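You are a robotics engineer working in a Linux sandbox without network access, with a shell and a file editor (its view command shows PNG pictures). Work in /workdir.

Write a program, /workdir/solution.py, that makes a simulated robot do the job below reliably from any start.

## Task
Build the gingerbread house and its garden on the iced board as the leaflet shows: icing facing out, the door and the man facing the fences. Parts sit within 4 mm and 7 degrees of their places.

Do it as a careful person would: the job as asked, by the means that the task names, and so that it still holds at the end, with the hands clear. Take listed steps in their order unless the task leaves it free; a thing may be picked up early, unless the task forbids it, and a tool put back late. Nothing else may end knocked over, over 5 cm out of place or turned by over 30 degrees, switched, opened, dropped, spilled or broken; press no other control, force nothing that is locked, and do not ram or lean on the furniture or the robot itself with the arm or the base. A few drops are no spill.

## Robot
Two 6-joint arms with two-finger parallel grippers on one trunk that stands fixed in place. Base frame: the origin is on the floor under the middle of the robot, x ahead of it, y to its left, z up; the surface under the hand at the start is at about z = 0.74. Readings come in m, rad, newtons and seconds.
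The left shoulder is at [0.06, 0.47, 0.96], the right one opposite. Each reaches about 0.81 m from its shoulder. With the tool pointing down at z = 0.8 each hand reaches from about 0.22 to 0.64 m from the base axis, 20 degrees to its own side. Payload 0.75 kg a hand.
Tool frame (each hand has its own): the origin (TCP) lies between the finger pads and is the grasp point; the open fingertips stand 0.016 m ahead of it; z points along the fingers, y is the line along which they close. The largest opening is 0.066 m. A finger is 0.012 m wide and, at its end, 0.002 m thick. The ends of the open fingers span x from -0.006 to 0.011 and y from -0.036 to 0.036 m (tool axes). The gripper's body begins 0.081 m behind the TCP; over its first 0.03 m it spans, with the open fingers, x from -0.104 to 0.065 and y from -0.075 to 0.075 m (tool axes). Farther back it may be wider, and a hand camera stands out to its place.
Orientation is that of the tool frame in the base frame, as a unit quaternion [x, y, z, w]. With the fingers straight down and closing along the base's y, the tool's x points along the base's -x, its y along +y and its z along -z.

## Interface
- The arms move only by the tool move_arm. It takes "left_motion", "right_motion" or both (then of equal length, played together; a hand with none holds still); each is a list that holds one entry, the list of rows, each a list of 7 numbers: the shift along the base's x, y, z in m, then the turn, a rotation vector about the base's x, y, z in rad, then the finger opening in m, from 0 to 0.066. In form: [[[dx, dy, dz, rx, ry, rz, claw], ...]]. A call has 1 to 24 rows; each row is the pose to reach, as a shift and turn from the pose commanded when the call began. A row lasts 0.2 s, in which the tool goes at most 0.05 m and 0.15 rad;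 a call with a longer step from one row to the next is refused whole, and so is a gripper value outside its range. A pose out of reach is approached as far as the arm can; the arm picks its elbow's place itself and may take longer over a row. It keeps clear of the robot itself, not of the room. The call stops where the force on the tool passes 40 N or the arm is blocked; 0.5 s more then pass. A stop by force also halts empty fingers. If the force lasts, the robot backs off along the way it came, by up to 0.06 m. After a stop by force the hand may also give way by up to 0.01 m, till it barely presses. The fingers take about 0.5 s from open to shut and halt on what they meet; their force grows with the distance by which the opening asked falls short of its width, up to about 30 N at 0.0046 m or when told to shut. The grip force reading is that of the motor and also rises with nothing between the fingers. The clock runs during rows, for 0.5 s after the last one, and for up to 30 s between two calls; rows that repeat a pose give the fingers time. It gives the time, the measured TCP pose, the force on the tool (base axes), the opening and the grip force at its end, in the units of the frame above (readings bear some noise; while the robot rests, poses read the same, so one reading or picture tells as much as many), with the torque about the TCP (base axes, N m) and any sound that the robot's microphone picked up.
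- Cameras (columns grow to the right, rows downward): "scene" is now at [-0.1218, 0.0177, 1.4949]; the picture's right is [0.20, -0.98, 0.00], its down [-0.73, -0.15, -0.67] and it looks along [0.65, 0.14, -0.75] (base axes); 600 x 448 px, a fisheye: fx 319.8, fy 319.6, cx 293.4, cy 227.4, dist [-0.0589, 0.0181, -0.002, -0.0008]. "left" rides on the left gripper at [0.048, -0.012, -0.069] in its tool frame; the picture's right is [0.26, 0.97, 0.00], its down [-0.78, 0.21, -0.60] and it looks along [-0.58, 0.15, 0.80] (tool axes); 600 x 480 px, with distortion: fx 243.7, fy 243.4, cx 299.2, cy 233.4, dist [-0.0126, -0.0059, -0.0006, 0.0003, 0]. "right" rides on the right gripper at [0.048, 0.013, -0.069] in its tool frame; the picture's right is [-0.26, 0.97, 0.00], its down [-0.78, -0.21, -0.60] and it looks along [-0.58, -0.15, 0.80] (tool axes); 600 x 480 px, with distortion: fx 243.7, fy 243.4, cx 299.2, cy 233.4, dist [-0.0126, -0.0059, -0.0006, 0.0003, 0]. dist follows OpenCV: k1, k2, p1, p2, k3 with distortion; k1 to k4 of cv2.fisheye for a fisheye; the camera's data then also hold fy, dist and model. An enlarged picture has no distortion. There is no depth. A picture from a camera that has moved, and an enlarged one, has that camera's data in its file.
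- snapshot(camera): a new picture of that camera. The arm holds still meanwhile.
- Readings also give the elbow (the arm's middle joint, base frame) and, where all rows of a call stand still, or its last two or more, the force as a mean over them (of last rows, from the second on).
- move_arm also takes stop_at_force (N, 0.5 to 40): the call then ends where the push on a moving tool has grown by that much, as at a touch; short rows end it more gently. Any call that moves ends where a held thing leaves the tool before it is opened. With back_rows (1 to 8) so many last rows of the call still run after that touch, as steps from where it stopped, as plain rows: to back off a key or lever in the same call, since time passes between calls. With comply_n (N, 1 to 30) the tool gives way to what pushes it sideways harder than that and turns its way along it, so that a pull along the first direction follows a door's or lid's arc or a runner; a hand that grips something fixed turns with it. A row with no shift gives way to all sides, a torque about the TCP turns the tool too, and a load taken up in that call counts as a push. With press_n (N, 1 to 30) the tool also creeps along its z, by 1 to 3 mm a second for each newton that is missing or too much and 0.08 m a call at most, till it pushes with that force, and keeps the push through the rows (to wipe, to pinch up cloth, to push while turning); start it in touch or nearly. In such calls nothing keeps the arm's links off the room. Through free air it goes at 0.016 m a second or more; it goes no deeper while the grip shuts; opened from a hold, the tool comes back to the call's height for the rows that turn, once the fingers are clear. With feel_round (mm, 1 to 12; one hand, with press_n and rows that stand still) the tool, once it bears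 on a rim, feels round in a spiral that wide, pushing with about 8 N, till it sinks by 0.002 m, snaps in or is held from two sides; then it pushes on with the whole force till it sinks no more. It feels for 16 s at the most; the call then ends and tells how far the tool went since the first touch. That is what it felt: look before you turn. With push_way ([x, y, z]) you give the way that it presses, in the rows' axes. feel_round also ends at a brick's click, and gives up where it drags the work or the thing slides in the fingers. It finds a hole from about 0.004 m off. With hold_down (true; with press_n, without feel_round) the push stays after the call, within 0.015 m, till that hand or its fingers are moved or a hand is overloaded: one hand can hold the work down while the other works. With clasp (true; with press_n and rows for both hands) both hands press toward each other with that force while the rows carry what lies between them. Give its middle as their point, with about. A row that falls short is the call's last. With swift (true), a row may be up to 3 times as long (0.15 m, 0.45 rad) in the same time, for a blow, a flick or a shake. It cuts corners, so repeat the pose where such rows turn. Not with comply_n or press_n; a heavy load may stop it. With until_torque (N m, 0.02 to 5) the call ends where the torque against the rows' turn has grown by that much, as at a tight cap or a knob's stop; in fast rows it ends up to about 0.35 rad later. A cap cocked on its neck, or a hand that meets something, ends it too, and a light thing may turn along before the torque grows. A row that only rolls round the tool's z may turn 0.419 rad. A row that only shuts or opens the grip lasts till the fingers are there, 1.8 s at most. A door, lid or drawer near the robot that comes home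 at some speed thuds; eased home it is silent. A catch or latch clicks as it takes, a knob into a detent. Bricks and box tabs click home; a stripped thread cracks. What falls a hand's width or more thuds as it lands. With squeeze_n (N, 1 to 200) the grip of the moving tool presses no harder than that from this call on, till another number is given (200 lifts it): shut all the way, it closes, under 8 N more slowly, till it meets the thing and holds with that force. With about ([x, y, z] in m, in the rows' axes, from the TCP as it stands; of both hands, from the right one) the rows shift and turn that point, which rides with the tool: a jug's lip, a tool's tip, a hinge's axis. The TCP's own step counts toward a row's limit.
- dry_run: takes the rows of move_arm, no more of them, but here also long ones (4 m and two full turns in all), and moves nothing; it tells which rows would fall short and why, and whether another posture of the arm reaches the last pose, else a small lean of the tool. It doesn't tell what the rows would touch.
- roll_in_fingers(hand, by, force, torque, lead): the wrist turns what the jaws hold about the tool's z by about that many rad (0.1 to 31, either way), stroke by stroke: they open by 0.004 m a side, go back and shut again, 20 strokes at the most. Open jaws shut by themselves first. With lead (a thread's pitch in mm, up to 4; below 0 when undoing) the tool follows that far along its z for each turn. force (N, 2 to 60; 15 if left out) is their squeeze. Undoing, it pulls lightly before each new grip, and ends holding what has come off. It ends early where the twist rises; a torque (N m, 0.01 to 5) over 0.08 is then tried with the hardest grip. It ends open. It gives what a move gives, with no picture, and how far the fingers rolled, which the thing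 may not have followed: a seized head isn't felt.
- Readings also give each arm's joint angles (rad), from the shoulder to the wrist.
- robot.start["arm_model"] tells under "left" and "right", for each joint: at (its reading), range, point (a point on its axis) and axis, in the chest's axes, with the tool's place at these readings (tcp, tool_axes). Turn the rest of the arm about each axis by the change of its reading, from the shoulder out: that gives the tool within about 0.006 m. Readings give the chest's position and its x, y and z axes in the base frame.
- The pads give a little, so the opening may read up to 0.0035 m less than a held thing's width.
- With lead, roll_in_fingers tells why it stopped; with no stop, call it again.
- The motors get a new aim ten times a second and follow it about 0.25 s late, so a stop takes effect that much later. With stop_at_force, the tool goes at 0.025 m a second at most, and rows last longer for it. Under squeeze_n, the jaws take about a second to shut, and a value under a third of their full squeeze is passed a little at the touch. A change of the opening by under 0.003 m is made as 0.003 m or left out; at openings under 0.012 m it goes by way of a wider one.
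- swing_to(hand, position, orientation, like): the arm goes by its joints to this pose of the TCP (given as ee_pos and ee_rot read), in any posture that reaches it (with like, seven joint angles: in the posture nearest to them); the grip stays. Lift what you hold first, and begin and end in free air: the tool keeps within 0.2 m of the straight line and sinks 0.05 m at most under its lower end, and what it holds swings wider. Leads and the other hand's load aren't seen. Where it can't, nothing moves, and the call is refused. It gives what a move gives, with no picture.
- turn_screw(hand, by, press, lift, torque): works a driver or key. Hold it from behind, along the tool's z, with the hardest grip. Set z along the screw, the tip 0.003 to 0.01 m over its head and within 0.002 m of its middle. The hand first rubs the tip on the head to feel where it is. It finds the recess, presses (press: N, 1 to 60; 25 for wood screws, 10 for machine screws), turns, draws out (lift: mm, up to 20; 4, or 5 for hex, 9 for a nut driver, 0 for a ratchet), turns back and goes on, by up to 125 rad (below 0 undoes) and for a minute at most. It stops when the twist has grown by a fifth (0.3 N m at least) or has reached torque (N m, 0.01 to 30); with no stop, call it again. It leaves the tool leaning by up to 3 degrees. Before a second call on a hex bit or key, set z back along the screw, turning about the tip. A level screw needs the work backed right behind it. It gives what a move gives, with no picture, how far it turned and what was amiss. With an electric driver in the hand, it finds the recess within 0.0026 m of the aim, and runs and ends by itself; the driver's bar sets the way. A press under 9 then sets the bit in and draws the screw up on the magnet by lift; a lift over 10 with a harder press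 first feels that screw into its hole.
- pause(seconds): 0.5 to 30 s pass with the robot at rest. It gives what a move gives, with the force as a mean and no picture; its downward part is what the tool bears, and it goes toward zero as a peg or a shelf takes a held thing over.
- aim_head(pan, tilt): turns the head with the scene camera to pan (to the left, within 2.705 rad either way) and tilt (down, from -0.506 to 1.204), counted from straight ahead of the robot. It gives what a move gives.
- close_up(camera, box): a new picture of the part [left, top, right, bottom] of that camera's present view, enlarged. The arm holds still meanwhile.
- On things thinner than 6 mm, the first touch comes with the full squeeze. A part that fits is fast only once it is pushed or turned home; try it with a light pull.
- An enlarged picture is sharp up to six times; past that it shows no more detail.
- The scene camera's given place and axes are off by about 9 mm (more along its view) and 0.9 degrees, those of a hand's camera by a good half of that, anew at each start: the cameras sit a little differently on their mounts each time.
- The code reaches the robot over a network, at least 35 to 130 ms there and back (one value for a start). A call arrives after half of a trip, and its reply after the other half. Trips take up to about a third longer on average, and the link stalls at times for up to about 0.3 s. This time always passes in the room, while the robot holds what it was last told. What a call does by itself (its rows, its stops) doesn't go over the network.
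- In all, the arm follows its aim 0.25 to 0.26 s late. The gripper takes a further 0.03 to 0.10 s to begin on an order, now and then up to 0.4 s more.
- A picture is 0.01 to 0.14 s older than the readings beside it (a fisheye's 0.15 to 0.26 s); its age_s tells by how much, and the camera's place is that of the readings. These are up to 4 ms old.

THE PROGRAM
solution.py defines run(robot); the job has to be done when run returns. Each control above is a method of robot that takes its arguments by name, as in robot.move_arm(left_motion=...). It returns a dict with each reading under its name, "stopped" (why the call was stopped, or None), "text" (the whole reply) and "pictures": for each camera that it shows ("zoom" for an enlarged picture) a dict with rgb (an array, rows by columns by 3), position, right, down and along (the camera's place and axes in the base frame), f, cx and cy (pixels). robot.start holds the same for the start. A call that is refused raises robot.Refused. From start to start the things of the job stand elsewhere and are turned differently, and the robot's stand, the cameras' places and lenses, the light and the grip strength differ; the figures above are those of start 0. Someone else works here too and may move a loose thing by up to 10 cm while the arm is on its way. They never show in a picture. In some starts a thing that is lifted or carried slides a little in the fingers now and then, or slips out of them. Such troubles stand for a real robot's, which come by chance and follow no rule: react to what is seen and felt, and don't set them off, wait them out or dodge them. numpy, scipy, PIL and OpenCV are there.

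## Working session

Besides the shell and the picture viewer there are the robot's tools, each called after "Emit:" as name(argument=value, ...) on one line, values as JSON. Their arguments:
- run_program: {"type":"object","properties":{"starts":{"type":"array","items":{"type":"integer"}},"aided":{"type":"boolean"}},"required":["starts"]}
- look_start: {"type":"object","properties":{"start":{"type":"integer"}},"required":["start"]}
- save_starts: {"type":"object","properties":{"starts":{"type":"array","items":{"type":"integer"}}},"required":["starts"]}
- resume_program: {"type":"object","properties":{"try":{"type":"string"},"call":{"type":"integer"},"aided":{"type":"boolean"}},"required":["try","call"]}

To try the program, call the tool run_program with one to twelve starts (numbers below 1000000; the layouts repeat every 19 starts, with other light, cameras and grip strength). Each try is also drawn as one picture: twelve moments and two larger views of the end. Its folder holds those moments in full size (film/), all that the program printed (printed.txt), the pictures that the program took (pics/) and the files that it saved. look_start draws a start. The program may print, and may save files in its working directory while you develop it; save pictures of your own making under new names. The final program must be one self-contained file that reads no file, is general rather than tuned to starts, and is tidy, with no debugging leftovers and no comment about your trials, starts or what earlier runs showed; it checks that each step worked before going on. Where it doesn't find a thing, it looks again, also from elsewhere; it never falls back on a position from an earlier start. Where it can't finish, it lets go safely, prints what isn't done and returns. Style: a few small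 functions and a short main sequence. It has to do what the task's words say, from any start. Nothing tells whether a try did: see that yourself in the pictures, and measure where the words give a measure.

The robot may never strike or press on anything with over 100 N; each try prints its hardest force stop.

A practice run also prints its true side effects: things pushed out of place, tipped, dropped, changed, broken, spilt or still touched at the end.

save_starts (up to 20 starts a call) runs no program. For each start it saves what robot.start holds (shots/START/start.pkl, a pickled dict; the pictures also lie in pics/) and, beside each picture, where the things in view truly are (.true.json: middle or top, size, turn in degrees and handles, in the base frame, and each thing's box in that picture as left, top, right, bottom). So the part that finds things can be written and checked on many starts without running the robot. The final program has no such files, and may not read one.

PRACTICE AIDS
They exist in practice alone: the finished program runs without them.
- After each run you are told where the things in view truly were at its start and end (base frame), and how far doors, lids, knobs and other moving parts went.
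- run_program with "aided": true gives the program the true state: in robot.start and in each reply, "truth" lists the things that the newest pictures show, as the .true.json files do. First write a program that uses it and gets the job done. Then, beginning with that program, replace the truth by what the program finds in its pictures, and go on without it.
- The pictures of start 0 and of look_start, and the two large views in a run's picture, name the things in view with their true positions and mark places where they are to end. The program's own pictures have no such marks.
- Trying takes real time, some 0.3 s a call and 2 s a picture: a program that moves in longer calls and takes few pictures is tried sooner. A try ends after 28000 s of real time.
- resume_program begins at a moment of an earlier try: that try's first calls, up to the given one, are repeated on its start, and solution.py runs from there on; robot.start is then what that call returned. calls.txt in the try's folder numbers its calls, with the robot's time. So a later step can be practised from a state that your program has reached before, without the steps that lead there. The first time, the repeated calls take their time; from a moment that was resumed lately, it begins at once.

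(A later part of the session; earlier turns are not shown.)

```bash
cd /workdir && cat src/c_eye.py src/d_arm.py
```

```text
# ---------------------------------------------------------------- matching solids to a picture

GRAIN = 0.5 * MM  # the models are no finer than this, however near a camera comes
Match = namedtuple('Match', 'twist information share count size')


def tint(colours):
    """Hue and saturation in two numbers that hardly change with shade, and the brightness."""
    c = np.asarray(colours, np.float32) + np.float32(12)
    total = c[..., 0] + c[..., 1] + c[..., 2]
    return (c[..., 0] - c[..., 1]) / total, (c[..., 1] - c[..., 2]) / total, total


def alike(seen, colours):
    """How well colours match, from 0 to 1."""
    (a, b, light), (a0, b0, light0) = tint(seen), tint(colours)
    variance = np.maximum(0.06 ** 2, 0.27 ** 2 * (a0 ** 2 + b0 ** 2))
    return np.exp(-((a - a0) ** 2 + (b - b0) ** 2) / (2 * variance) - np.log(light / light0) ** 2 / (2 * 0.4 ** 2))


def tint_miss(seen, own, other):
    """How ill colours fit one side of an edge, where they may be mixed with some of the other side's."""
    (a, b, _), (a0, b0, _), (a1, b1, _) = tint(seen), tint(own[:, None]), tint((0.6 * own + 0.4 * other)[:, None])
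    da, db = a1 - a0, b1 - b0
    t = np.clip(((a - a0) * da + (b - b0) * db) / (da * da + db * db + 1e-6), -0.3, 1)
    return ((a - a0 - t * da) ** 2 + (b - b0 - t * db) ** 2) / (2 * 0.07 ** 2)


def without_stripes(colours):
    """Makes red count as white."""
    red = np.clip(colours @ np.float32([1, -3, 2]), 0, np.maximum(colours[..., 0] - colours[..., 1], 0))
    return colours + red[..., None] * np.float32([0, 1, 1])


def render(solids, eye, rays):
    """The depth, the shaded colour and the plain colour that solids (solid, pose) give along rays from the eye."""
    depth, shade, paint = np.full(len(rays), 9.0), np.ones(len(rays)), np.tile(np.array(WALL, float), (len(rays), 1))
    for solid, T in solids:
        d, normal, colour = solid.cast(apply(inv(T), eye), rays @ T[:3, :3])
        hit = d < depth
        depth[hit], shade[hit], paint[hit] = d[hit], 0.65 + 0.7 * (normal[hit] @ T[2, :3]).clip(-0.2, 0.5), colour[hit]
    return depth, shade[:, None] * paint, paint


class View:
    """An undistorted picture. T is the camera's pose; solids (owner: solid, pose) is what is expected in it."""

    def __init__(self, picture, camera):
        self.camera, self.T, self.solids = camera, camera.T, {}
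        self.f, self.c = picture['f'], np.array([picture['cx'], picture['cy']])
        self.image = picture['rgb'].astype(np.float32)
        self.size = np.array(self.image.shape[1::-1])
        self.blurred, self.gain = {}, np.ones(3)

    def grid(self, step):
        return np.stack(np.meshgrid(*(np.arange(0.0, n, step) for n in self.size)), -1)

    def project(self, points):
        return points[..., :2] / np.maximum(points[..., 2:], 1e-3) * self.f + self.c

    def rays(self, pixels):
        return np.concatenate([(pixels - self.c) / self.f, np.ones((*pixels.shape[:-1], 1))], -1) @ self.T[:3, :3].T

    def ground(self, pixels, height=0.0):
        """The points at this height over the table that show at these pixels."""
        rays = self.rays(pixels)
        return self.T[:3, 3] + rays * (TABLE + height - self.T[2, 3]) / np.minimum(rays[..., 2:], -0.05)

    def read(self, pixels, blur):
        """The picture's colours at these pixels, free of the camera's colour cast."""
        if blur not in self.blurred:
            self.blurred[blur] = cv2.GaussianBlur(self.image, (0, 0), blur)
        found = cv2.remap(self.blurred[blur], pixels.astype(np.float32), None, cv2.INTER_LINEAR,
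                          borderMode=cv2.BORDER_REPLICATE)
        return found / self.gain.astype(np.float32)

    def expect(self, pixels):
        layers = render(self.solids.values(), self.T[:3, 3], self.rays(pixels.reshape(-1, 2)))
        return [layer.reshape(pixels.shape[:-1] + layer.shape[1:]) for layer in layers]

    def balance(self):
        """Finds the camera's brightness and colour cast from the things that fill this and its earlier pictures."""
        pixels = self.grid(16)
        (depth, colour, _), seen = self.expect(pixels), self.read(pixels, 1.5) * self.gain
        ratio = np.log((seen + 1) / (colour + 1))[(depth < 9) & (colour.max(-1) > 70) & (seen.max(-1) > 55)]
        if len(ratio) > 50:
            self.camera.gains.append(np.exp(np.median(ratio - ratio[:, 1:2], 0) + np.median(ratio[:, 1])))
        self.gain = np.median(self.camera.gains[-9:], 0)


class Outline:
    """Marks on the edges that a thing shows at the pose T: their pixels and normals, the colours on both sides,
    and how they move with a twist of the thing."""

    def __init__(self, view, thing, T, most):
        self.view, self.kind = view, thing.kind
        solid = view.solids[thing][0]
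        view.solids[thing] = solid, T
        local = inv(view.T) @ T
        ends = solid.lines(inv(local)[:3, 3])
        a, b = (apply(local, solid.corners[ends[:, k]]) for k in (0, 1))
        length = norm(b - a) * view.f / np.maximum(np.minimum(a[:, 2], b[:, 2]), 0.05)
        total = np.cumsum(length)
        run = np.arange(1, total[-1], max(3.0, total[-1] / 6000))
        edge = np.searchsorted(total, run)
        points = b[edge] + ((total[edge] - run) / length[edge])[:, None] * (a - b)[edge]
        pixels = view.project(points)
        normals = unit(view.project(points + 1e-3 * (b - a)[edge]) - pixels)[:, ::-1] * (1, -1)
        normals *= np.maximum(1, GRAIN * view.f / points[:, 2:].clip(0.05))
        keep = np.flatnonzero((points[:, 2] > 0.02) & np.all((pixels > 4) & (pixels < view.size - 5), 1))
        keep = keep[::len(keep) // (4 * most) + 1]
        keep = keep[view.expect(pixels[keep])[0] > points[keep, 2] - 0.4 * MM]
        across = np.array([[-1], [1]]) * normals[keep, None]
        depths, sides, paints = view.expect(pixels[keep, None] + 0.8 * across)
        crowded = norm(view.expect(pixels[keep, None] + 2.2 * across)[2] - paints).max(1) > 35
        if len(keep):  # where the background isn't as expected, it is taken as it is seen
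            seen = view.read(pixels[keep, None] + 5 * across, 1.5)
            strange = (depths > points[keep, 2:] + 15 * MM) & (np.maximum(alike(seen, sides), alike(seen, sides[:, ::-1])) < 0.3)
            sides[strange] = paints[strange] = seen[strange]
        strong = np.flatnonzero((norm(sides[:, 1] - sides[:, 0]) > 35) & ~crowded)
        strong = strong[np.linspace(0, len(strong) - 1, min(most, len(strong))).astype(int)]
        self.pixels, self.normals, self.sides = pixels[keep[strong]], normals[keep[strong]], sides[strong]
        self.trust = np.where(norm(paints[strong, 1] - paints[strong, 0]) > 35, 1, 0.3)  # shade alone is a poor guide
        self.span = norm(self.normals) * points[keep[strong], 2] / view.f
        self.points = apply(inv(local), points[keep[strong]])
        self.move(T)

    def move(self, T):
        local = inv(self.view.T) @ T
        p = apply(local, self.points)
        self.pixels = self.view.project(p)
        flow = (local[:2, :3] - (p[:, :2] / p[:, 2:])[:, :, None] * local[2, :3]) * (self.view.f / p[:, 2])[:, None, None]
        self.flow = np.concatenate([flow, np.cross(self.points[:, None], flow)], 2)

    def likeness(self, pixels, blur):
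        """For each mark (rows) at each of its trial pixels (columns): the step in colour, and its worth from 0 to 1."""
        seen = [self.view.read(pixels + s * (1.0 + blur) * self.normals[:, None], blur) for s in (-1, 1)]
        if self.kind is CANDY:
            seen = [without_stripes(colours) for colours in seen]
        wanted = (self.sides[:, 1] - self.sides[:, 0]).astype(np.float32)
        step = ((seen[1] - seen[0]) @ (wanted / norm(wanted)[:, None])[:, :, None])[..., 0]
        miss = sum(tint_miss(seen[k], self.sides[:, k], self.sides[:, 1 - k]) for k in (0, 1)) if self.kind else 0
        return step, np.clip(step / (0.45 * norm(wanted)[:, None]), 0, 1) * np.exp(-miss)

    def edges(self, reach):
        """Each mark's three likeliest edges along its normal: their offsets, in lengths of the normal, and their worth."""
        t = np.arange(-reach - 1, reach + 2.0)
        step, worth = self.likeness(self.pixels[:, None] + t[:, None] * self.normals[:, None], 0.6)
        left, mid, right = step[:, :-2], step[:, 1:-1], step[:, 2:]
        worth = np.where((mid > left) & (mid >= right) & (mid > 9), worth[:, 1:-1], 0)
        offsets = t[1:-1] + np.clip(0.5 * (left - right) / np.minimum(left - 2 * mid + right, -1e-6), -0.5, 0.5)
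        order = np.argsort(-worth, axis=1)[:, :3]
        return np.take_along_axis(offsets, order, 1), np.take_along_axis(worth, order, 1)


def rough_fit(outline, prior):
    """Slides an outline over the picture as far as the prior allows, coarse to fine; returns the best twist."""
    root = np.linalg.cholesky(prior)
    _, sizes, modes = np.linalg.svd((outline.flow @ root).reshape(-1, 6) / np.sqrt(len(outline.flow)), full_matrices=False)
    moves = (outline.flow @ root @ modes.T).astype(np.float32)

    def search(start, pair, reach, blur):
        steps = [np.arange(-(n := int(min(reach, 3.3 * s) / (1.3 * blur))), n + 1) * 1.3 * blur / s if k in pair else [0]
                 for k, s in enumerate(sizes + 1e-9)]
        trials = start + np.array(list(itertools.product(*steps)))
        worth = outline.trust @ outline.likeness(outline.pixels[:, None] + (moves @ trials.T).transpose(0, 2, 1), blur)[1]
        return trials, worth * (1 - 0.012 * (trials ** 2).sum(1))

    coarse = int(np.clip(sizes[0] / 5, 1, 8))
    trials, worth = search(np.zeros(6), (0, 1), 30 * coarse, coarse)
    rivals = []
    while len(rivals) < 4 and (worth.max() > 0 or not rivals):
        best = trials[worth.argmax()] if rivals else np.zeros(6)
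        worth[norm((trials - best) * sizes) < 3 * coarse] = 0
        for blur in sorted({coarse, (coarse + 1) // 2, (coarse + 3) // 4, 1}, reverse=True):
            for pair in (0, 1), (2, 3), (4, 5), (0, 1):
                near, value = search(best, pair, (6 if blur == coarse else 4) * blur, blur)
                best = near[value.argmax()]
        rivals.append((value.max(), tuple(best)))
    return root @ modes.T @ max(rivals)[1]


def fit(view, thing, T, prior):
    """Fits a thing to the picture, from the pose T on. The match holds the twist from there, the information
    about it, the share of the marks that were found, their number, and the outline's size in pixels."""
    outline, stiffness = Outline(view, thing, T, 160), inv(prior)
    x = rough_fit(outline, prior) if len(outline.points) >= 15 else np.zeros(6)
    for reach, widths in (8, (4, 3, 2, 1.5)), (4, (1.5, 1, 0.8)), (3, (0.8, 0.7)):
        if reach > 3:
            outline = Outline(view, thing, T @ nudge(x), 450)
        if len(outline.points) < 15:
            return Match(x, np.zeros((6, 6)), 0.0, len(outline.points), 0.0)
        outline.move(T @ nudge(x))
        offsets, worth = outline.edges(reach)
        J, change = np.einsum('ij,ijk->ik', outline.normals, outline.flow) / norm(outline.normals)[:, None] ** 2, np.zeros(6)
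        say = outline.trust / np.maximum(1, outline.trust.sum() * (1 / 70 + (0.3 * GRAIN / outline.span) ** 2))
        for width in np.repeat(widths, 2):
            miss = offsets - (J @ change)[:, None]
            weight = worth / (1 + (miss / width) ** 2) ** 2
            pick = np.arange(len(J)), weight.argmax(1)
            weighted = J.T * weight[pick] * say / max(1, width) ** 2
            information = weighted @ J
            change = np.linalg.solve(information + stiffness, weighted @ offsets[pick] - stiffness @ x)
        x = twist_of(nudge(x) @ nudge(change))
    found = (np.abs(miss[pick]) < 1.3) & (worth[pick] > 0.15)
    return Match(x, information, np.average(found, weights=outline.trust), len(found), norm(outline.pixels.std(0)))


class Search:
    """Seeks a group of solids (solid, pose within the group) among the colours that nothing known explains."""

    def __init__(self, view, group, step):
        self.view, self.group, self.step, pixels = view, group, step, view.grid(step)
        self.radius = max(solid.radius for solid, _ in group)
        self.palette = 0.9 * np.unique(np.vstack([solid.colours for solid, _ in group]), axis=0)
        self.depth, expected, _ = view.expect(pixels)
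        seen, leaflets = view.read(pixels, 0.4 * step), [item for item in view.solids.values() if item[0] is LEAFLET.look]
        printed = render(leaflets, view.T[:3, 3], view.rays(pixels).reshape(-1, 3))[0].reshape(self.depth.shape)
        usual = np.where(printed <= self.depth.clip(max=8), 1, alike(seen, expected))
        if any(solid is CANDY.look for solid, _ in group):
            seen = without_stripes(seen)
        self.gains = alike(seen[..., None, :], self.palette) - usual[..., None]

    def cells(self, points):
        """The rows and columns of the grid in which points show, and whether they do."""
        local = apply(inv(self.view.T), points)
        index = (self.view.project(local) / self.step).round().astype(int)
        inside = index.clip(0, np.array(self.depth.shape[::-1]) - 1)
        u, v = inside[..., 0], inside[..., 1]
        return v, u, (u == index[..., 0]) & (v == index[..., 1]) & (self.depth[v, u] > local[..., 2] - 25 * MM)

    def explains(self, T, shifts, n):
        """How much the group explains at the pose T with each of these shifts: in all, and of what shows of it.
        It is sampled by n x n rays."""
        eye, middle = self.view.T[:3, 3], apply(T @ self.group[0][1], self.group[0][0].centre)
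        across = np.linspace(-1.1, 1.1, n) * self.radius
        offsets = np.stack(np.meshgrid(across, across), -1).reshape(-1, 2) @ axes(middle - eye, self.view.T[:3, 1])[:, :2].T
        rays = middle - eye + offsets
        depth, colour, _ = render([(solid, T @ local) for solid, local in self.group], eye, rays)
        v, u, shown = self.cells((eye + rays * depth[:, None])[depth < 9] + shifts[:, None])
        gain = (self.gains[v, u, alike(colour[depth < 9, None], self.palette).argmax(1)] * shown).sum(1)
        return gain, gain / (shown.sum(1) + 3)

    def spots(self, rests, table):
        """The likeliest spots for the group, of those on the table."""
        spots = table_spots(table, self.radius / 6)
        v, u, shown = self.cells(spots + self.group[0][0].centre[2].clip(0.008, 0.012) * Z)
        blur = 0.4 * self.radius * self.view.f / norm(spots.mean(0) - self.view.T[:3, 3]) / self.step
        hints = [cv2.GaussianBlur(gain.clip(0.2), (0, 0), blur)[v, u] * shown for gain in self.gains.transpose(2, 0, 1)]
        spots = spots[np.unique([np.argsort(-hint)[:500] for hint in hints])]
        middle = spots.mean(0)
        gain = np.max([self.explains(pose(middle) @ S @ rest, spots - middle, 26)[0] for S in SPINS for rest in rests[:3]], 0)
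        while gain.max() > 2:
            yield (spot := spots[gain.argmax()])
            gain[norm(spots - spot) < 0.8 * self.radius] = 0

    def poses(self, spot, rests):
        """The likeliest poses of the group near a spot."""
        def best(poses, reach, n):
            shifts = np.stack(np.meshgrid(*[np.linspace(-reach, reach, n) * self.radius] * 2, [0]), -1).reshape(-1, 3)
            found = [(T, *self.explains(T, shifts, 40)) for T in poses]
            return sorted(((gain[k] * lowness(self.group[0][0], T), share[k], pose(shifts[k]) @ T)
                           for T, gain, share in found for k in [gain.argmax()]), key=lambda item: -item[0])

        fine = []
        for *_, T in best([pose(spot) @ S @ rest for S in SPINS for rest in rests], 0.6, 13)[:5]:
            pivot = pose(apply(T, self.group[0][0].centre))
            fine.append(best(pivot @ turn(2, np.arange(-9, 10, 3) * DEG) @ inv(pivot) @ T, 0.12, 9)[0])
        fine.sort(key=lambda item: -item[0])
        return [T for gain, share, T in fine[:3] if gain > 0.8 * fine[0][0] and share > 0.22]


def lowness(solid, T):
    """A weight that favours the lower of two poses that look the same."""
    return np.exp(-8 * (apply(T, solid.centre)[2] - TABLE))


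def table_spots(table, spacing, margin=0.0):
    """A grid of spots on the table's top that lie `margin` inside its edge."""
    grid = [np.arange(table.low[0, k] + 0.3 * spacing, table.high[0, k], spacing) for k in (0, 1)]
    spots, sides = np.stack(np.meshgrid(*grid, [TABLE]), -1).reshape(-1, 3), table.planes[np.abs(table.planes[:, 2]) < 0.5]
    return spots[(spots @ sides[:, :3].T + sides[:, 3]).max(1) < -margin]


# ---------------------------------------------------------------- what the robot believes

class Belief:
    """A Kalman filter over the errors of all frames."""

    def __init__(self):
        self.frames, self.P = [], np.zeros((0, 0))

    def between(self, camera, thing):
        """How the errors twist a thing as the camera sees it, and that twist's covariance."""
        H = adjoint(inv(thing.T)) @ (thing.jacobian() - camera.jacobian())
        return H, H @ self.P @ H.T

    def update(self, H, information, pull, final):
        gain = self.P @ H.T @ inv(np.eye(6) + information @ H @ self.P @ H.T)
        for frame in self.frames:
            frame.correct(gain[frame.index] @ pull)
        if final:
            self.P = self.P - gain @ information @ H @ self.P
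            self.P = (self.P + self.P.T) / 2


class Frame:
    """A pose that is estimated in its parent's frame. doubt is the covariance of its error, a twist in its own
    axes; slack is that of what may happen to it unseen."""

    def __init__(self, belief, parent=None, local=HERE, doubt=0, kind=None):
        self.belief, self.kind, self.index = belief, kind, slice(len(belief.P), len(belief.P) + 6)
        belief.frames.append(self)
        belief.P = np.pad(belief.P, (0, 6))
        self.put(parent, local, doubt)
        self.known = kind is None

    def put(self, parent, local, doubt, slack=0):
        self.parent, self.local, self.slack, self.known = parent, local, slack, True
        self.belief.P[self.index] = self.belief.P[:, self.index] = 0
        self.belief.P[self.index, self.index] = doubt

    @property
    def T(self):
        return self.parent.T @ self.local if self.parent else self.local

    def twists(self):
        return adjoint(self.T)

    def jacobian(self):
        J = self.parent.jacobian() if self.parent else np.zeros((6, len(self.belief.P)))
        J[:, self.index] = self.twists()
        return J

    def correct(self, change):
        self.local = self.local @ nudge(change)

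    def fade(self, keep, doubt):
        """Forgets a part of the error that was found, which is new each time."""
        P = self.belief.P
        P[self.index] *= keep
        P[:, self.index] *= keep
        P[self.index, self.index] += (1 - keep ** 2) * doubt
        self.local = nudge(keep * twist_of(self.local))


# ---------------------------------------------------------------- the arms

AXES = 2, 1, 1, 2, 1, 2
LINKS = at(), at(), at(60, 0, 300), at(z=300), at(), at()
WRIST = at(z=199.7)
MASSES = ((0.79, 1, at(20, 0, 200)), (0.32, 2, at(z=105)), (0.41, 2, at(z=250)), (0.115, 4, at(z=47)), (0.75, 5, at(-12, 0, 100)))
LOWER, UPPER = np.array([-3, -1.7, 0.5, -2.6, 0.25, -2.95]), np.array([3, 1.2, 2.8, 2.6, 2.1, 2.95])
LEVERS = np.array([0.7, 0.7, 0.5, 0.25, 0.25, 0.15])  # about how far each joint moves the hand, a radian
PLAY = np.array([0.13, 0.24, 0.15, 0.08, 0.13, 0.12]) * DEG  # how far friction lets an unloaded joint trail its aim
DROOP = np.array([0, 0.146, 0.126, 0.65, 0.32, 0.66]) * DEG  # how far each joint yields, a newton metre
WOBBLE = spread(0.8, 0.45, at(z=-150))  # the part of the hand's error that changes with the posture
WIDE, SQUEEZE = 66, 5  # mm and N; a harder grip dents the biscuits


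def camera_pose(picture):
    return pose(picture['position'], axes(picture['along'], picture['down']))


def strain(q):
    """How near joint angles are to their limits; infinite beyond them."""
    room = np.minimum(q - LOWER, UPPER - q)
    return np.where((room > 0).all(-1), 2 * (np.clip(1 - room / 0.5, 0, 1) ** 2).sum(-1), np.inf)


class Arm(Frame):
    """The tool's frame as the joint angles q give it; its errors are those of the joints' readings."""

    def __init__(self, robot, belief, name, side):
        base = Frame(belief, None, HERE, spread(3, (0.3, 0.3, 0.4), at(450, 0, 800)))
        super().__init__(belief, base, HERE, np.diag(np.array([1.5, 0.7, 0.7, 3, 2, 4]) * DEG) ** 2)
        self.robot, self.name, self.side, self.offsets, self.way = robot, name, side, np.zeros(6), np.zeros(6)
        self.shoulder, self.signs = at(60, 470 * side, 960), np.array([-side, 1, 1, -side, 1, -side])
        self.note(robot.start)
        self.hand = Frame(belief, self, HERE, WOBBLE)
        self.camera = Frame(belief, self.hand, inv(self.local) @ camera_pose(robot.start['pictures'][name]), spread(4, 0.5))
        self.camera.name, self.camera.gains = name, [np.ones(3)]
        self.palm, self.lens = palm(side)
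        self.aim, self.claw, self.load = self.rest(self.q)[0], min(self.gap, WIDE), None
        self.home = self.angles(pose((0.22, 0.62 * side, 1.08), axes(-Z, Y)))

    def chain(self, q):
        """The frames of the six joints and of the tool."""
        frames = [self.shoulder]
        for k in range(6):
            frames.append(frames[-1] @ LINKS[k] @ turn(AXES[k], self.signs[k] * q[..., k]))
        return frames[1:] + [frames[-1] @ WRIST]

    def angles(self, T):
        """The joint angles that put the tool at T; not numbers where it is out of reach."""
        x, y, z = np.moveaxis((inv(self.shoulder) @ T @ inv(WRIST))[..., :3, 3], -1, 0)
        upper, fore, kink = np.hypot(0.06, 0.3), 0.3, np.arctan2(0.06, 0.3)
        cosine = (x * x + y * y + z * z - upper ** 2 - fore ** 2) / (2 * upper * fore)
        bend, heading = np.arccos(np.where(np.abs(cosine) <= 1, cosine, np.nan)), np.arctan2(y, x)
        lean = np.arctan2(np.hypot(x, y), z) - np.arctan2(fore * np.sin(bend), upper + fore * np.cos(bend))
        M = turn(1, -lean - bend) @ turn(2, -heading) @ T
        return self.signs * np.stack([heading, lean - kink, bend + kink, np.arctan2(M[..., 1, 2], M[..., 0, 2]),
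                                      np.arccos(M[..., 2, 2].clip(-1, 1)), np.arctan2(M[..., 2, 1], -M[..., 2, 0])], -1)

    def solve(self, T):
        """The readings of the joints with which the hand is truly at T."""
        return self.angles(inv(self.parent.T) @ T @ inv(self.hand.local)) - self.offsets

    def true_chain(self, q):
        return [self.parent.T @ T for T in self.chain(q + self.offsets)]

    def pivots(self, frames):
        """A point on each joint's axis, and that axis."""
        return np.array([T[:3, 3] for T in frames[:6]]), np.array([s * T[:3, k] for T, k, s in zip(frames, AXES, self.signs)])

    def twists(self):
        points, ways = self.pivots(self.true_chain(self.q))
        return np.vstack([np.cross(points, ways).T, ways.T])

    def correct(self, change):
        self.offsets = self.offsets + change
        self.local = self.chain(self.q + self.offsets)[-1]

    def rest(self, q):
        """The aim with which their weight alone would leave the joints at q, and how far friction lets them trail it."""
        frames = self.chain(q)
        points, ways = self.pivots(frames)
        droop = DROOP * sum((np.cross((frames[k] @ centre)[:3, 3] - points, -9.81 * mass * Z) * ways).sum(1) * (np.arange(6) <= k)
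                            for mass, k, centre in MASSES)
        return q - droop, PLAY + 0.5 * np.abs(droop)

    def bodies(self, q, gap):
        """The arm's solids with their poses at these joint angles; the fingers come first."""
        frames = self.true_chain(q)
        hand = frames[6] @ self.hand.local
        return [(fingers(round(gap)), hand), (self.lens, hand), (self.palm, hand), (FOREARM, frames[2]), (UPPER_ARM, frames[1])]

    def note(self, reply):
        read = pose(reply[self.name + '_ee_pos'], Rotation.from_quat(reply[self.name + '_ee_rot']).as_matrix())
        joints = np.delete(reply[self.name + '_joint angles'], 2)
        q = self.angles(read)
        self.q, self.gap = q if np.abs(q - joints).max() < 0.05 else joints, reply[self.name + '_finger_gap'] / MM
        self.correct(0)

    def play(self, aims, touching, **options):
        """Sends rows that aim at these joint angles. In free air, where the joints stop tells what they truly aim at."""
        before, start = self.q, self.chain(self.aim)[-1]
        rows = [[*map(float, step_between(start, T)), float(self.claw * MM)] for T in self.chain(aims)[-1]]
        reply = self.robot.move_arm(**{self.name + '_motion': [rows]}, **options)
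        self.note(reply)
        (free, play), moved, self.aim = self.rest(self.q), self.q - before, aims[-1]
        self.hand.fade(np.exp(-(np.abs(moved) @ LEVERS / 0.4) ** 2), WOBBLE)
        if reply['stopped']:
            self.aim = free
            raise Trouble(f'the {self.name} arm stopped: {reply["stopped"]}')
        if not touching:
            seen = np.where(np.abs(moved) > 1 * DEG, free + play * np.sign(self.way), np.clip(self.aim, free - play, free + play))
            self.aim = self.aim + 0.3 * np.clip(seen - self.aim, -0.7 * DEG, 0.7 * DEG)

    def drive(self, path, pause, touching=False):
        """Goes through these joint angles, one a row, aiming past them by what friction and weight take away.
        The first rows only take up the joints' play."""
        steps, aims = np.diff([self.q, *path], axis=0), []
        for q, step in zip([self.q] * pause + list(path), [steps[0]] * pause + list(steps)):
            free, play = self.rest(q)
            self.way = np.where(np.abs(step) * LEVERS * len(path) > 0.25 * MM, np.sign(step), self.way)
            aims.append(free + play * self.way)
        for chunk in np.array_split(aims, (len(aims) + 23) // 24):
            self.play(chunk, touching or len(aims) > 24)

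    def sweep(self, goal):
        """Moves by the joints, slowing down toward the end."""
        path = np.linspace(self.q, goal, 200)
        tool = self.chain(path)[-1]
        rows = np.cumsum([max(norm(s[:3]) / 0.034, norm(s[3:]) / 0.11) for s in map(step_between, tool, tool[1:])])
        n = int(rows[-1] + 0.8) + 1
        shares = np.cumsum([*[1] * (n - 1), 0.3])
        self.drive(path[1:][np.searchsorted(rows, shares / shares[-1] * rows[-1]).clip(max=198)], 1)

    def glide(self, T, pace, touching=False):
        """Moves the hand in a straight line, by `pace` mm a row."""
        start = self.hand.T
        step = step_between(start, T)
        n = int(max(norm(step[:3]), 0.2 * norm(step[3:])) / (pace * MM)) + 1
        path = self.solve(np.array([blend(start, T, k / n) for k in range(1, n + 1)]))
        if not np.abs(np.diff([self.q, *path], axis=0)).max() < 0.5 or path[:, 2].min() < 0.4:
            raise Trouble(f'the {self.name} arm can\'t reach')
        self.drive(path, 2, touching)

    def settle(self, T, frame, within, tries=3):
        """Glides to T through free air, and corrects till the hand misses it by no more than `within`:
        mm along the axes of the frame, and degrees."""
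        def miss():
            error = twist_of(inv(frame) @ self.hand.T @ inv(T) @ frame)
            return np.abs(np.r_[error[:3] / MM, norm(error[3:]) / DEG] / within).max()

        for _ in range(tries):
            if miss() > 1:
                self.glide(T, 6)
        if miss() > 3:
            raise Trouble(f'something holds the {self.name} hand back')

    def grip(self, gap):
        self.claw = gap
        self.play(self.aim[None], True, squeeze_n=SQUEEZE)
```

```bash
cd /workdir && cat src/e_world.py src/f_plan.py
```

```text
# ---------------------------------------------------------------- looking and finding

GROUND = Solid([(box(100, 1300, -1100, 1100, 700, TABLE / MM), CLOTH)])
WINDOW_SIZE = spread(5, 6)  # how far off a pose may be that was found by its colours


class World:
    def __init__(self, robot):
        self.robot, self.belief, self.table = robot, Belief(), GROUND
        self.arms = Arm(robot, self.belief, 'left', 1), Arm(robot, self.belief, 'right', -1)
        self.scene = Frame(self.belief)
        self.scene.name, self.scene.gains, self.lenses = 'scene', [np.ones(3)], robot.start['pictures']
        self.things = []
        self.board, self.leaflet = self.add(BOARD), self.add(LEAFLET)
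        self.stands = [self.add(kind) for kind in STANDS]
        for stand in self.stands:
            for kind, local in STANDS[stand.kind]:
                lay(self.add(kind), stand, local, 0.4)
        self.loose = [self.add(kind) for kind in LOOSE]

    def add(self, kind):
        self.things.append(Frame(self.belief, kind=kind))
        return self.things[-1]

    def present(self):
        """The things whose places are known."""
        return [thing for thing in self.things if thing.known and (thing.parent is None or thing.parent.known)]

    def carried_by(self, thing):
        return [other for other in self.things if other.parent is thing and other.known]

    def holder(self, part):
        return next((arm for arm in self.arms if arm.load is part), None)

    def other(self, arm):
        return self.arms[arm is self.arms[0]]

    def obstacles(self, *but, arms=()):
        things = [(thing.kind.core, thing.T) for thing in self.present() if thing not in but]
        return [(GROUND, HERE), (TRUNK, HERE), *things, *(body for arm in arms for body in arm.bodies(arm.q, arm.gap))]

    def stage(self, view):
        """Tells a view where its camera and all things are believed to be."""
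        view.T, view.solids = view.camera.T, {thing: (thing.kind.look, thing.T) for thing in self.present()}
        view.solids.update(table=(self.table, HERE), trunk=(TRUNK, HERE))
        for arm in self.arms:
            bodies = arm.bodies(arm.q, arm.gap)
            view.solids[arm.hand] = bodies[0]
            if view.camera is not arm.camera:
                view.solids.update({(arm, k): body for k, body in enumerate(bodies[1:])})

    def picture(self, camera, points, margin=0.0):
        """A view that is enlarged on these points and `margin` metres around them."""
        lens = self.lenses[camera.name]
        size, p = np.array(lens['rgb'].shape[1::-1]), apply(inv(camera.T), points)
        angle = np.arctan2(norm(p[:, :2]), p[:, 2]).clip(max=1.25)
        radius = angle * (1 + lens['dist'][0] * angle ** 2) if lens.get('model') == 'fisheye' else np.tan(angle)
        pixels = unit(p[:, :2]) * radius[:, None] * lens['f'] + (lens['cx'], lens['cy'])
        rim = 6 + margin * lens['f'] / norm(p).mean()
        low, high = (pixels.min(0) - rim).clip(0, size), (pixels.max(0) + rim).clip(0, size)
        half = ((high - low) / 2).clip(max(45, (high - low).max() / 4, 0.11 * lens['f'] / norm(p).mean()), size / 2)
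        middle = ((low + high) / 2).clip(half, size - half)
        reply = self.robot.close_up(camera=camera.name, box=[int(v) for v in (*(middle - half), *(middle + half))])
        view = View(reply['pictures']['zoom'], camera)
        self.stage(view)
        view.balance()
        return view


def corners(*things):
    return np.vstack([apply(thing.T, thing.kind.core.corners) for thing in things])


def middle_of(thing):
    return apply(thing.T, thing.kind.core.centre)


def upright(thing, T):
    """The frame at the middle of a thing at T that has the base's axes, as seen from the thing."""
    return pose(thing.kind.core.corners.mean(0), T[:3, :3].T)


def lay(part, support, local, doubt):
    """Notes that a part now rests on a support, or on the table."""
    middle = upright(part, support.T @ local if support else local)
    part.put(support, local, spread(doubt, 1.5 * doubt, middle), spread(3.5 * doubt, 4.5 * doubt, middle))


def evidence(doubt, information, pull):
    """How well a prior of this covariance explains a measurement, as a logarithm."""
    mix = np.eye(6) + information @ doubt
    return (pull @ doubt @ np.linalg.solve(mix, pull) - np.linalg.slogdet(mix)[1]) / 2


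def search_room(world, view, thing, window):
    """The covariance of the twist over which a thing is sought in a view."""
    prior = world.belief.between(view.camera, thing)[1] + thing.slack + spread(0.3, 0.2)
    return prior if window is None else inv(inv(prior) + inv(window))


def measure(world, view, thing, window=None):
    """Matches a thing to a view and learns from it. Tells whether it is there, or None if it can't show."""
    for last in False, True:
        world.stage(view)
        prior = search_room(world, view, thing, window)
        match = fit(view, thing, thing.T, prior)
        if match.count < 30 or match.share < 0.5:
            return None if match.count < 60 else False
        centre = view.solids[thing][0].centre
        sight = apply(inv(thing.T), view.T[:3, 3]) - centre
        bias = spread((0.05, 0.05, 0.15 * norm(sight) / match.size / MM), 0.1, pose(centre, axes(sight, (0.3, 0.9, 0.1))))
        if thing.kind and thing.kind.round:
            bias += spread(0, (0, 0, 1000))
        soften = inv(np.eye(6) + match.information @ bias)
        information, pull = soften @ match.information, soften @ (match.information + inv(prior)) @ match.twist
        H, doubt = world.belief.between(view.camera, thing)
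        if evidence(doubt + thing.slack, information, pull) > evidence(doubt, information, pull) + 2:
            world.belief.P[thing.index, thing.index] += thing.slack
        last = last or (norm(apply(nudge(match.twist), centre) - centre) < 3 * MM and norm(match.twist[3:]) < 2 * DEG)
        world.belief.update(H, information, pull, last)
        if last:
            return True


def look(world, camera, *things, around=()):
    """Takes a picture of the last of these things and measures them all. Tells of each whether it is there."""
    doubt = world.belief.between(camera, things[-1])[1]
    margin = 12 * MM + 2 * np.sqrt(np.trace(doubt[:3, :3]))
    view = world.picture(camera, np.vstack([corners(things[-1]), *around]), margin)
    return [measure(world, view, thing) for thing in things]


def try_poses(world, view, thing, poses, put):
    """Puts a thing at the one of these poses that matches the view best; tells whether it is there."""
    def share(T):
        put(thing, T)
        world.stage(view)
        return fit(view, thing, thing.T, search_room(world, view, thing, WINDOW_SIZE)).share * lowness(thing.kind.core, thing.T)

    put(thing, max(poses, key=share) if len(poses) > 1 else poses[0])
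    return bool(measure(world, view, thing, WINDOW_SIZE))


def put_loose(thing, T):
    doubt = ((80, 80, 0.3), (0.1, 0.1, 20)) if thing.kind.steady else ((80, 80, 4), (8, 8, 20))
    thing.put(None, T, spread(*doubt, upright(thing, T)), spread((3, 3, 0), (0, 0, 3), upright(thing, T)))


def raised(world, view, thing, T):
    """The pose that looks like T from the camera and doesn't lie within another thing."""
    sight = unit(view.T[:3, 3] - apply(T, thing.kind.core.centre))
    poses = np.array([pose(sight * step * MM) @ T for step in range(0, 60, 3)])
    return T if thing.kind.steady else poses[np.argmax(clearance(thing.kind.core, poses, world.obstacles(thing)[2:], MM) > -2 * MM)]


def is_double(world, view, thing):
    """Tells whether a thing was matched to the picture of a known thing of its kind."""
    sight = unit(middle_of(thing) - view.T[:3, 3])
    return any(norm(np.cross(sight, middle_of(other) - view.T[:3, 3])) < 12 * MM
               for other in world.present() if other.kind is thing.kind and other is not thing)


def seek(world, wide, thing, tries=3):
    """Seeks a lost thing, with what it carries, in a wide view and in close-ups of the likeliest spots."""
    members = [thing, *world.carried_by(thing)]
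    group = [(member.kind.look, HERE if member is thing else member.local) for member in members]
    thing.known = False
    world.stage(wide)
    search = Search(wide, group, 2)
    for spot in itertools.islice(search.spots(thing.kind.rests, world.table), tries):
        view = world.picture(wide.camera, spot[None], 1.5 * search.radius)
        poses = [raised(world, view, thing, T) for T in Search(view, group, 3).poses(spot, thing.kind.rests)]
        thing.known = bool(poses) and try_poses(world, view, thing, poses, put_loose) and not is_double(world, view, thing)
        if thing.known:
            return True
    return False


def overview(world):
    """A view of the whole table from the head; the table's outline is taken from it."""
    view = world.picture(world.scene, np.array([(0.22, y, TABLE) for y in (-0.72, 0, 0.72)] + [(0.85, 0, 1.1)]))
    pixels = view.grid(2)
    ground, seen = view.ground(pixels), view.read(pixels, 1.5) * view.gain
    middle = seen[(np.abs(ground[..., :2] - (0.55, 0)) < (0.25, 0.55)).all(-1)]
    blueness = np.log((middle[:, 2] + 20) / (middle[:, 0] + 20))
    view.gain = np.median(middle[blueness > np.quantile(blueness, 0.6)], 0) / CLOTH
    world.scene.gains = [view.gain] * 9
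    cloth = (alike(seen / view.gain, CLOTH) > 0.6) & (tint(seen / view.gain)[2] > 250)
    _, labels, sizes, _ = cv2.connectedComponentsWithStats(cv2.erode(cloth.astype(np.uint8), np.ones((3, 3))))
    top = ground[np.isin(labels, np.flatnonzero(sizes[:, 4] > 0.1 * sizes[1:, 4].max())[1:]), :2] / MM
    outline = cv2.approxPolyDP(cv2.convexHull(top.astype(np.float32)), 8, True)[:, 0]
    world.table = Solid([([(x, y, TABLE / MM - z) for x, y in outline for z in (0, 25)], CLOTH)])
    return view


# ---------------------------------------------------------------- planning

BACK = at(z=-60)  # from a grip to where the open hand hovers before it
HAND_OVER, STOP_OVER = 5, 4  # what these cost, in the measure of strain
Grips = namedtuple('Grips', 'poses pinches gaps costs swaps')


def opening(pinch):
    return min(WIDE, round(pinch.width) + 9)


def pads(pinch):
    """Where a pinch's point lies in the tool's frame."""
    return at(finger_middle(TIP - pinch.depth), 0, TIP - pinch.depth)


@functools.cache
def grips_of(kind):
    """The hand's poses on a part, with their pinches, openings and costs, and the cost of a hand-over between any two."""
    poses, pinches = [], []
    for pinch in kind.pinches:
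        frames = [pose(np.array(pinch.point) * MM, axes(np.cross(pinch.axis, Y if pinch.axis[1] ** 2 < 0.4 else X), s * pinch.axis))
                  for s in (1, -1)]
        for lean in (0, 5, -5) if kind in (DOOR, WINDOW) and pinch.axis is Y and pinch.point[2] > 50 else (0,):
            hands = np.vstack([T @ turn(1, np.arange(0, 360, 15) * DEG) @ turn(0, lean * DEG) @ inv(pads(pinch)) for T in frames])
            free = clearance(palm(1)[0], hands, [(kind.core, HERE)], 9 * MM) > 8 * MM
            for back, need in (0, 1), (15, 1), (35, 1), (60, 10):
                free &= clearance(fingers(opening(pinch)), hands @ at(z=-back), [(kind.core, HERE)], 11 * MM) > need * MM
            poses.append(hands[free])
            pinches += [pinch._replace(cost=pinch.cost + 0.6 * abs(lean))] * free.sum()
    poses = np.vstack(poses)
    swaps = np.min([swap_costs(S @ poses, poses) for S in kind.turns[::len(kind.turns) // 5 + 1]], 0)
    return Grips(poses, pinches, np.array([*map(opening, pinches)]), np.array([pinch.cost for pinch in pinches]), swaps)


def swap_costs(given, taken):
    """The cost of a hand-over between any two of these poses of the hands, judged by a few balls along each hand."""
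    balls = np.array([(3, 10, 7), (2, -6, 12), (0, -30, 20), (0, -58, 26), (0, -110, 60), (50, -88, 22), (-85, -118, 42)]) * MM
    a, b = (apply(poses, np.insert(balls[:, :2], 1, 0, axis=1)) for poses in (given, taken))
    room = functools.reduce(np.minimum, (cdist(a[:, i], b[:, j]) - balls[i, 2] - balls[j, 2]
                                         for i, j in itertools.product(range(len(balls)), repeat=2)))
    return np.where(room > 5 * MM, HAND_OVER + 2 * np.clip(1 - room / (20 * MM), 0, 1), np.inf)


def room_of(arm, q, gap, obstacles, within, load=None):
    """How near the arm comes to the obstacles at each of these joint angles; its bulky parts need 6 mm more."""
    (claws, hands), *bulk = arm.bodies(q, gap)
    room = clearance(claws, hands, obstacles, within)
    if load:
        room = clearance(load.kind.core, hands @ load.local, obstacles, within, room)
    for solid, poses in bulk[:3]:
        room = clearance(solid, poses, obstacles, within + 6 * MM, room + 6 * MM) - 6 * MM
    return room


def stance_costs(arm, way, gaps, obstacles):
    """The cost of gripping or letting go at each of the hand's poses way[0], with the hover behind it and the way from it."""
    hands = way[0]
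    stops = [hands, hands @ BACK, way[-1], hands @ at(z=-25), *way[1:-1]]
    q = arm.solve(np.array(stops))
    costs = np.where(np.abs(q - q[0]).max((0, 2)) < 1.2, strain(q).max(0), np.inf)
    for gap in np.unique(gaps):
        worst = np.full(len(hands), np.inf)
        for k, need in enumerate([1, 6, 4] + [1] * (len(stops) - 3)):
            live = np.flatnonzero((gaps == gap) & np.isfinite(costs) & (worst > 0))
            worst[live] = np.minimum(worst[live], room_of(arm, q[k, live], gap, obstacles, (need + 7) * MM) / MM - need)
        costs += np.where(worst > 0, 3 * np.clip(1 - worst / 7, 0, 1) ** 2, np.inf)
    return costs


def grip_costs(world, part, way, arm, poses, gaps):
    """For each grip (columns) and each of the part's turns (rows): the cost of an arm's using it along the part's way."""
    hands = way[:, None, None] @ part.kind.turns[:, None] @ poses
    costs = stance_costs(arm, hands.reshape(len(way), -1, 4, 4), np.tile(gaps, hands.shape[1]), world.obstacles(part))
    return costs.reshape(hands.shape[1:3])


def bearers(world, place):
    """The gables, if the place hangs on them."""
    on_house = place.kind in (SIDE, ROOF, CANDY) and abs(place.local[1, 3] - 35 * MM) < MM
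    return [part for part in world.carried_by(world.board) if part.kind in (DOOR, WINDOW)] if on_house else []


def footing(world, place):
    """The frame in which a place is given: the board's, but a place between the gables follows them as they lean."""
    gables, shift = bearers(world, place), 0
    if len(gables) == 2:
        height = 60 * MM if place.kind is SIDE else 90 * MM
        shift = np.clip(np.mean([apply(part.local, height * Z)[1] for part in gables]) - 35 * MM, -2.5 * MM, 2.5 * MM)
    return world.board.T @ pose(shift * Y)


def free_places(world, part):
    """Places where a part can be put down for a while: the board's front yard for a roof, and spots on the table."""
    yard = clearance(ROOF.core, (world.board.T @ YARD.local)[None], world.obstacles(part, world.board), 0.01)
    yield [YARD] if part.kind is ROOF and yard > 4 * MM else []
    reach = part.kind.core.radius
    spots = np.array([pose(spot) for spot in table_spots(world.table, 0.03, 0.7 * reach + 0.01)])
    disc = Solid([(lathe(0, 0, [(reach / MM, 2), (reach / MM, 30)], 12), CLOTH)])
    spots = spots[clearance(disc, spots, world.obstacles(part)[1:], 0.02) > 10 * MM]
    ease = [np.abs(norm(spots[:, :2, 3] - arm.shoulder[:2, 3]) - 0.42) for arm in world.arms]
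    best = {cost.argmin() for cost in (*ease, np.maximum(*ease))} if len(spots) else ()
    yield [straight(part.kind, inv(world.board.T) @ spots[k] @ S @ part.kind.rests[0], 5) for k in best for S in SPINS[:12:3]]


def costs_to_go(world, part, goals, stops):
    """For each arm and grip: what it costs to get the part from there to one of the goals. Also the stops, each
    with the cost of going on from it."""
    def stances(place):
        way = footing(world, place) @ place.way
        return np.array([grip_costs(world, part, way, arm, grips.poses, grips.gaps).min(0) for arm in world.arms])

    grips = grips_of(part.kind)
    final, between = np.min([stances(goal) + goal.cost for goal in goals], 0), [stances(stop) for stop in stops]
    value = final + grips.costs
    for _ in range(2):
        stops = [stop._replace(cost=STOP_OVER + (costs + value).min()) for stop, costs in zip(stops, between)]
        handed = (grips.swaps + value[::-1, None]).min(2)
        value = grips.costs + np.min([final, handed, *(costs + stop.cost for costs, stop in zip(between, stops))], 0)
    return value, stops


def meeting(world, part, giver, grip):
    """The giver's joint angles for handing the part to the other arm in this grip, or None."""
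    taker, grips = world.other(giver), grips_of(part.kind)
    given, best = inv(part.local), (np.inf, None)
    obstacles = world.obstacles(part)
    for S in part.kind.turns[::len(part.kind.turns) // 12 + 1]:
        taken = S @ grips.poses[grip]
        hands = np.array([part.local @ taken @ at(z=-back) for back in (0, 20, 40, 60)])
        own = [(solid, HERE) for solid in (fingers(opening(giver.pinch)), giver.lens, giver.palm)]
        if min(clearance(solid, hands, own, 0.01).min() for solid in (fingers(grips.gaps[grip]), taker.lens, taker.palm)) < 3 * MM:
            continue
        across = given[:3, 2] - taken[:3, 2]
        frame = pose(part.kind.core.centre, axes(across, given[:3, 2] + taken[:3, 2] + 0.1 * given[:3, 0]))
        poses = np.array([pose((x, y, z), axes(-giver.side * Y + tilt * X, X)) @ R @ inv(frame) for R in SPINS[::2]
                          for x in (0.33, 0.41) for y in (-0.06, 0, 0.06) for z in (0.93, 0.98, 1.04) for tilt in (0, 0.4, -0.4)])
        q = [arm.solve(poses @ T) for arm, T in ((giver, given), (giver, given @ BACK), (taker, taken), (taker, taken @ BACK))]
        costs = sum(map(strain, q)) + 12 * (poses @ frame)[:, 2, 3] + 0.3 * np.abs(q[0] - giver.q) @ LEVERS
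        costs[~(np.maximum(np.abs(q[0] - q[1]), np.abs(q[2] - q[3])).max(1) < 1)] = np.inf
        for k in np.argsort(costs)[:60]:
            if costs[k] < best[0] and all(room_of(arm, angles[k, None], 30, obstacles, 0.03, part if angles is q[0] else None) > 0.025
                                          for arm, angles in zip((giver, giver, taker, taker), q)):
                best = costs[k], (q[0][k], taken)
    return best[1]


def route(world, arm, goal):
    """Joint angles by which an arm gets to the goal. It keeps the clearer of all things, the farther it is from both ends."""
    obstacles, ends = world.obstacles(arm.load, arms=[world.other(arm)]), np.array([arm.q, goal])
    gap = arm.gap if arm.load else max(arm.gap, arm.claw)
    spare = room_of(arm, ends, gap, obstacles, 0.03, arm.load)

    def free(q):
        need = (np.minimum(0.7 * spare, spare - MM) + 0.1 * np.abs(q[:, None] - ends) @ LEVERS).min(1).clip(max=0.022)
        return room_of(arm, q, gap, obstacles, 0.025, arm.load) >= need

    chance, hands = np.random.default_rng(0), arm.true_chain(ends)[-1]
    nodes = [arm.home, *arm.solve(hands @ BACK), *arm.solve(at(z=60) @ hands), *arm.solve(at(z=120) @ hands)]
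    nodes += [end + (0, -up, out * up, 0, 0, 0) for end in (*ends, ends.mean(0)) for up in (0.1, 0.2, 0.35, 0.6) for out in (0, 0.7)]
    for count in 0, 15, 100:
        nodes += [chance.normal(end, (0.3, 0.3, 0.3, 0.3, 0.3, 0.2)) - (0, 0.2, 0, 0, 0, 0) for end in (*ends, ends.mean(0)) for _ in range(count)]
        q = np.array([node for node in nodes if np.isfinite(strain(node))])
        q = np.vstack([ends, q[free(q)]])
        lengths, passed = np.abs(q[:, None] - q) @ LEVERS + 0.1, set()
        for _ in range(150):
            before, path = dijkstra(lengths, indices=1, return_predecessors=True)[1], [0]
            while path[-1] >= 0:
                path.append(before[path[-1]])
            if len(path) == 2:
                break
            for a, b in itertools.pairwise(path[:-1]):
                if (a, b) not in passed and not free(np.linspace(q[a], q[b], int(lengths[a, b] / 0.02))).all():
                    lengths[a, b] = lengths[b, a] = np.inf
                    break
                passed.add((a, b))
            else:
                return q[path[1:-1]]
    raise Trouble(f'no way for the {arm.name} arm')


def travel(world, arm, goal):
    if np.abs(goal - arm.q) @ LEVERS > 0.004:
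        for q in route(world, arm, goal):
            arm.sweep(q)


def park(world, *arms):
    for arm in arms:
        if np.abs(arm.q - arm.home).max() > 0.1:
            travel(world, arm, arm.home)


def viewpoints(world, arm, target, distance, room):
    """Joint angles from which an arm's camera sees a point past the fingertips, the easiest first."""
    sights = [turn(2, heading) @ turn(1, (90 + slope) * DEG) @ S for heading in np.arange(0, 360, 30) * DEG
              for slope in (45, 62, 80) for S in SPINS[::4]]
    q = arm.solve(pose(target) @ np.array(sights) @ at(z=-distance / MM) @ turn(0, -18 * DEG) @ inv(arm.camera.local))
    q = q[strain(q) < 1.5]
    q = q[room_of(arm, q, WIDE, world.obstacles(arm.load), room + MM, arm.load) > room]
    return q[np.argsort(strain(q) + 0.3 * np.abs(q - arm.q) @ LEVERS)]
```

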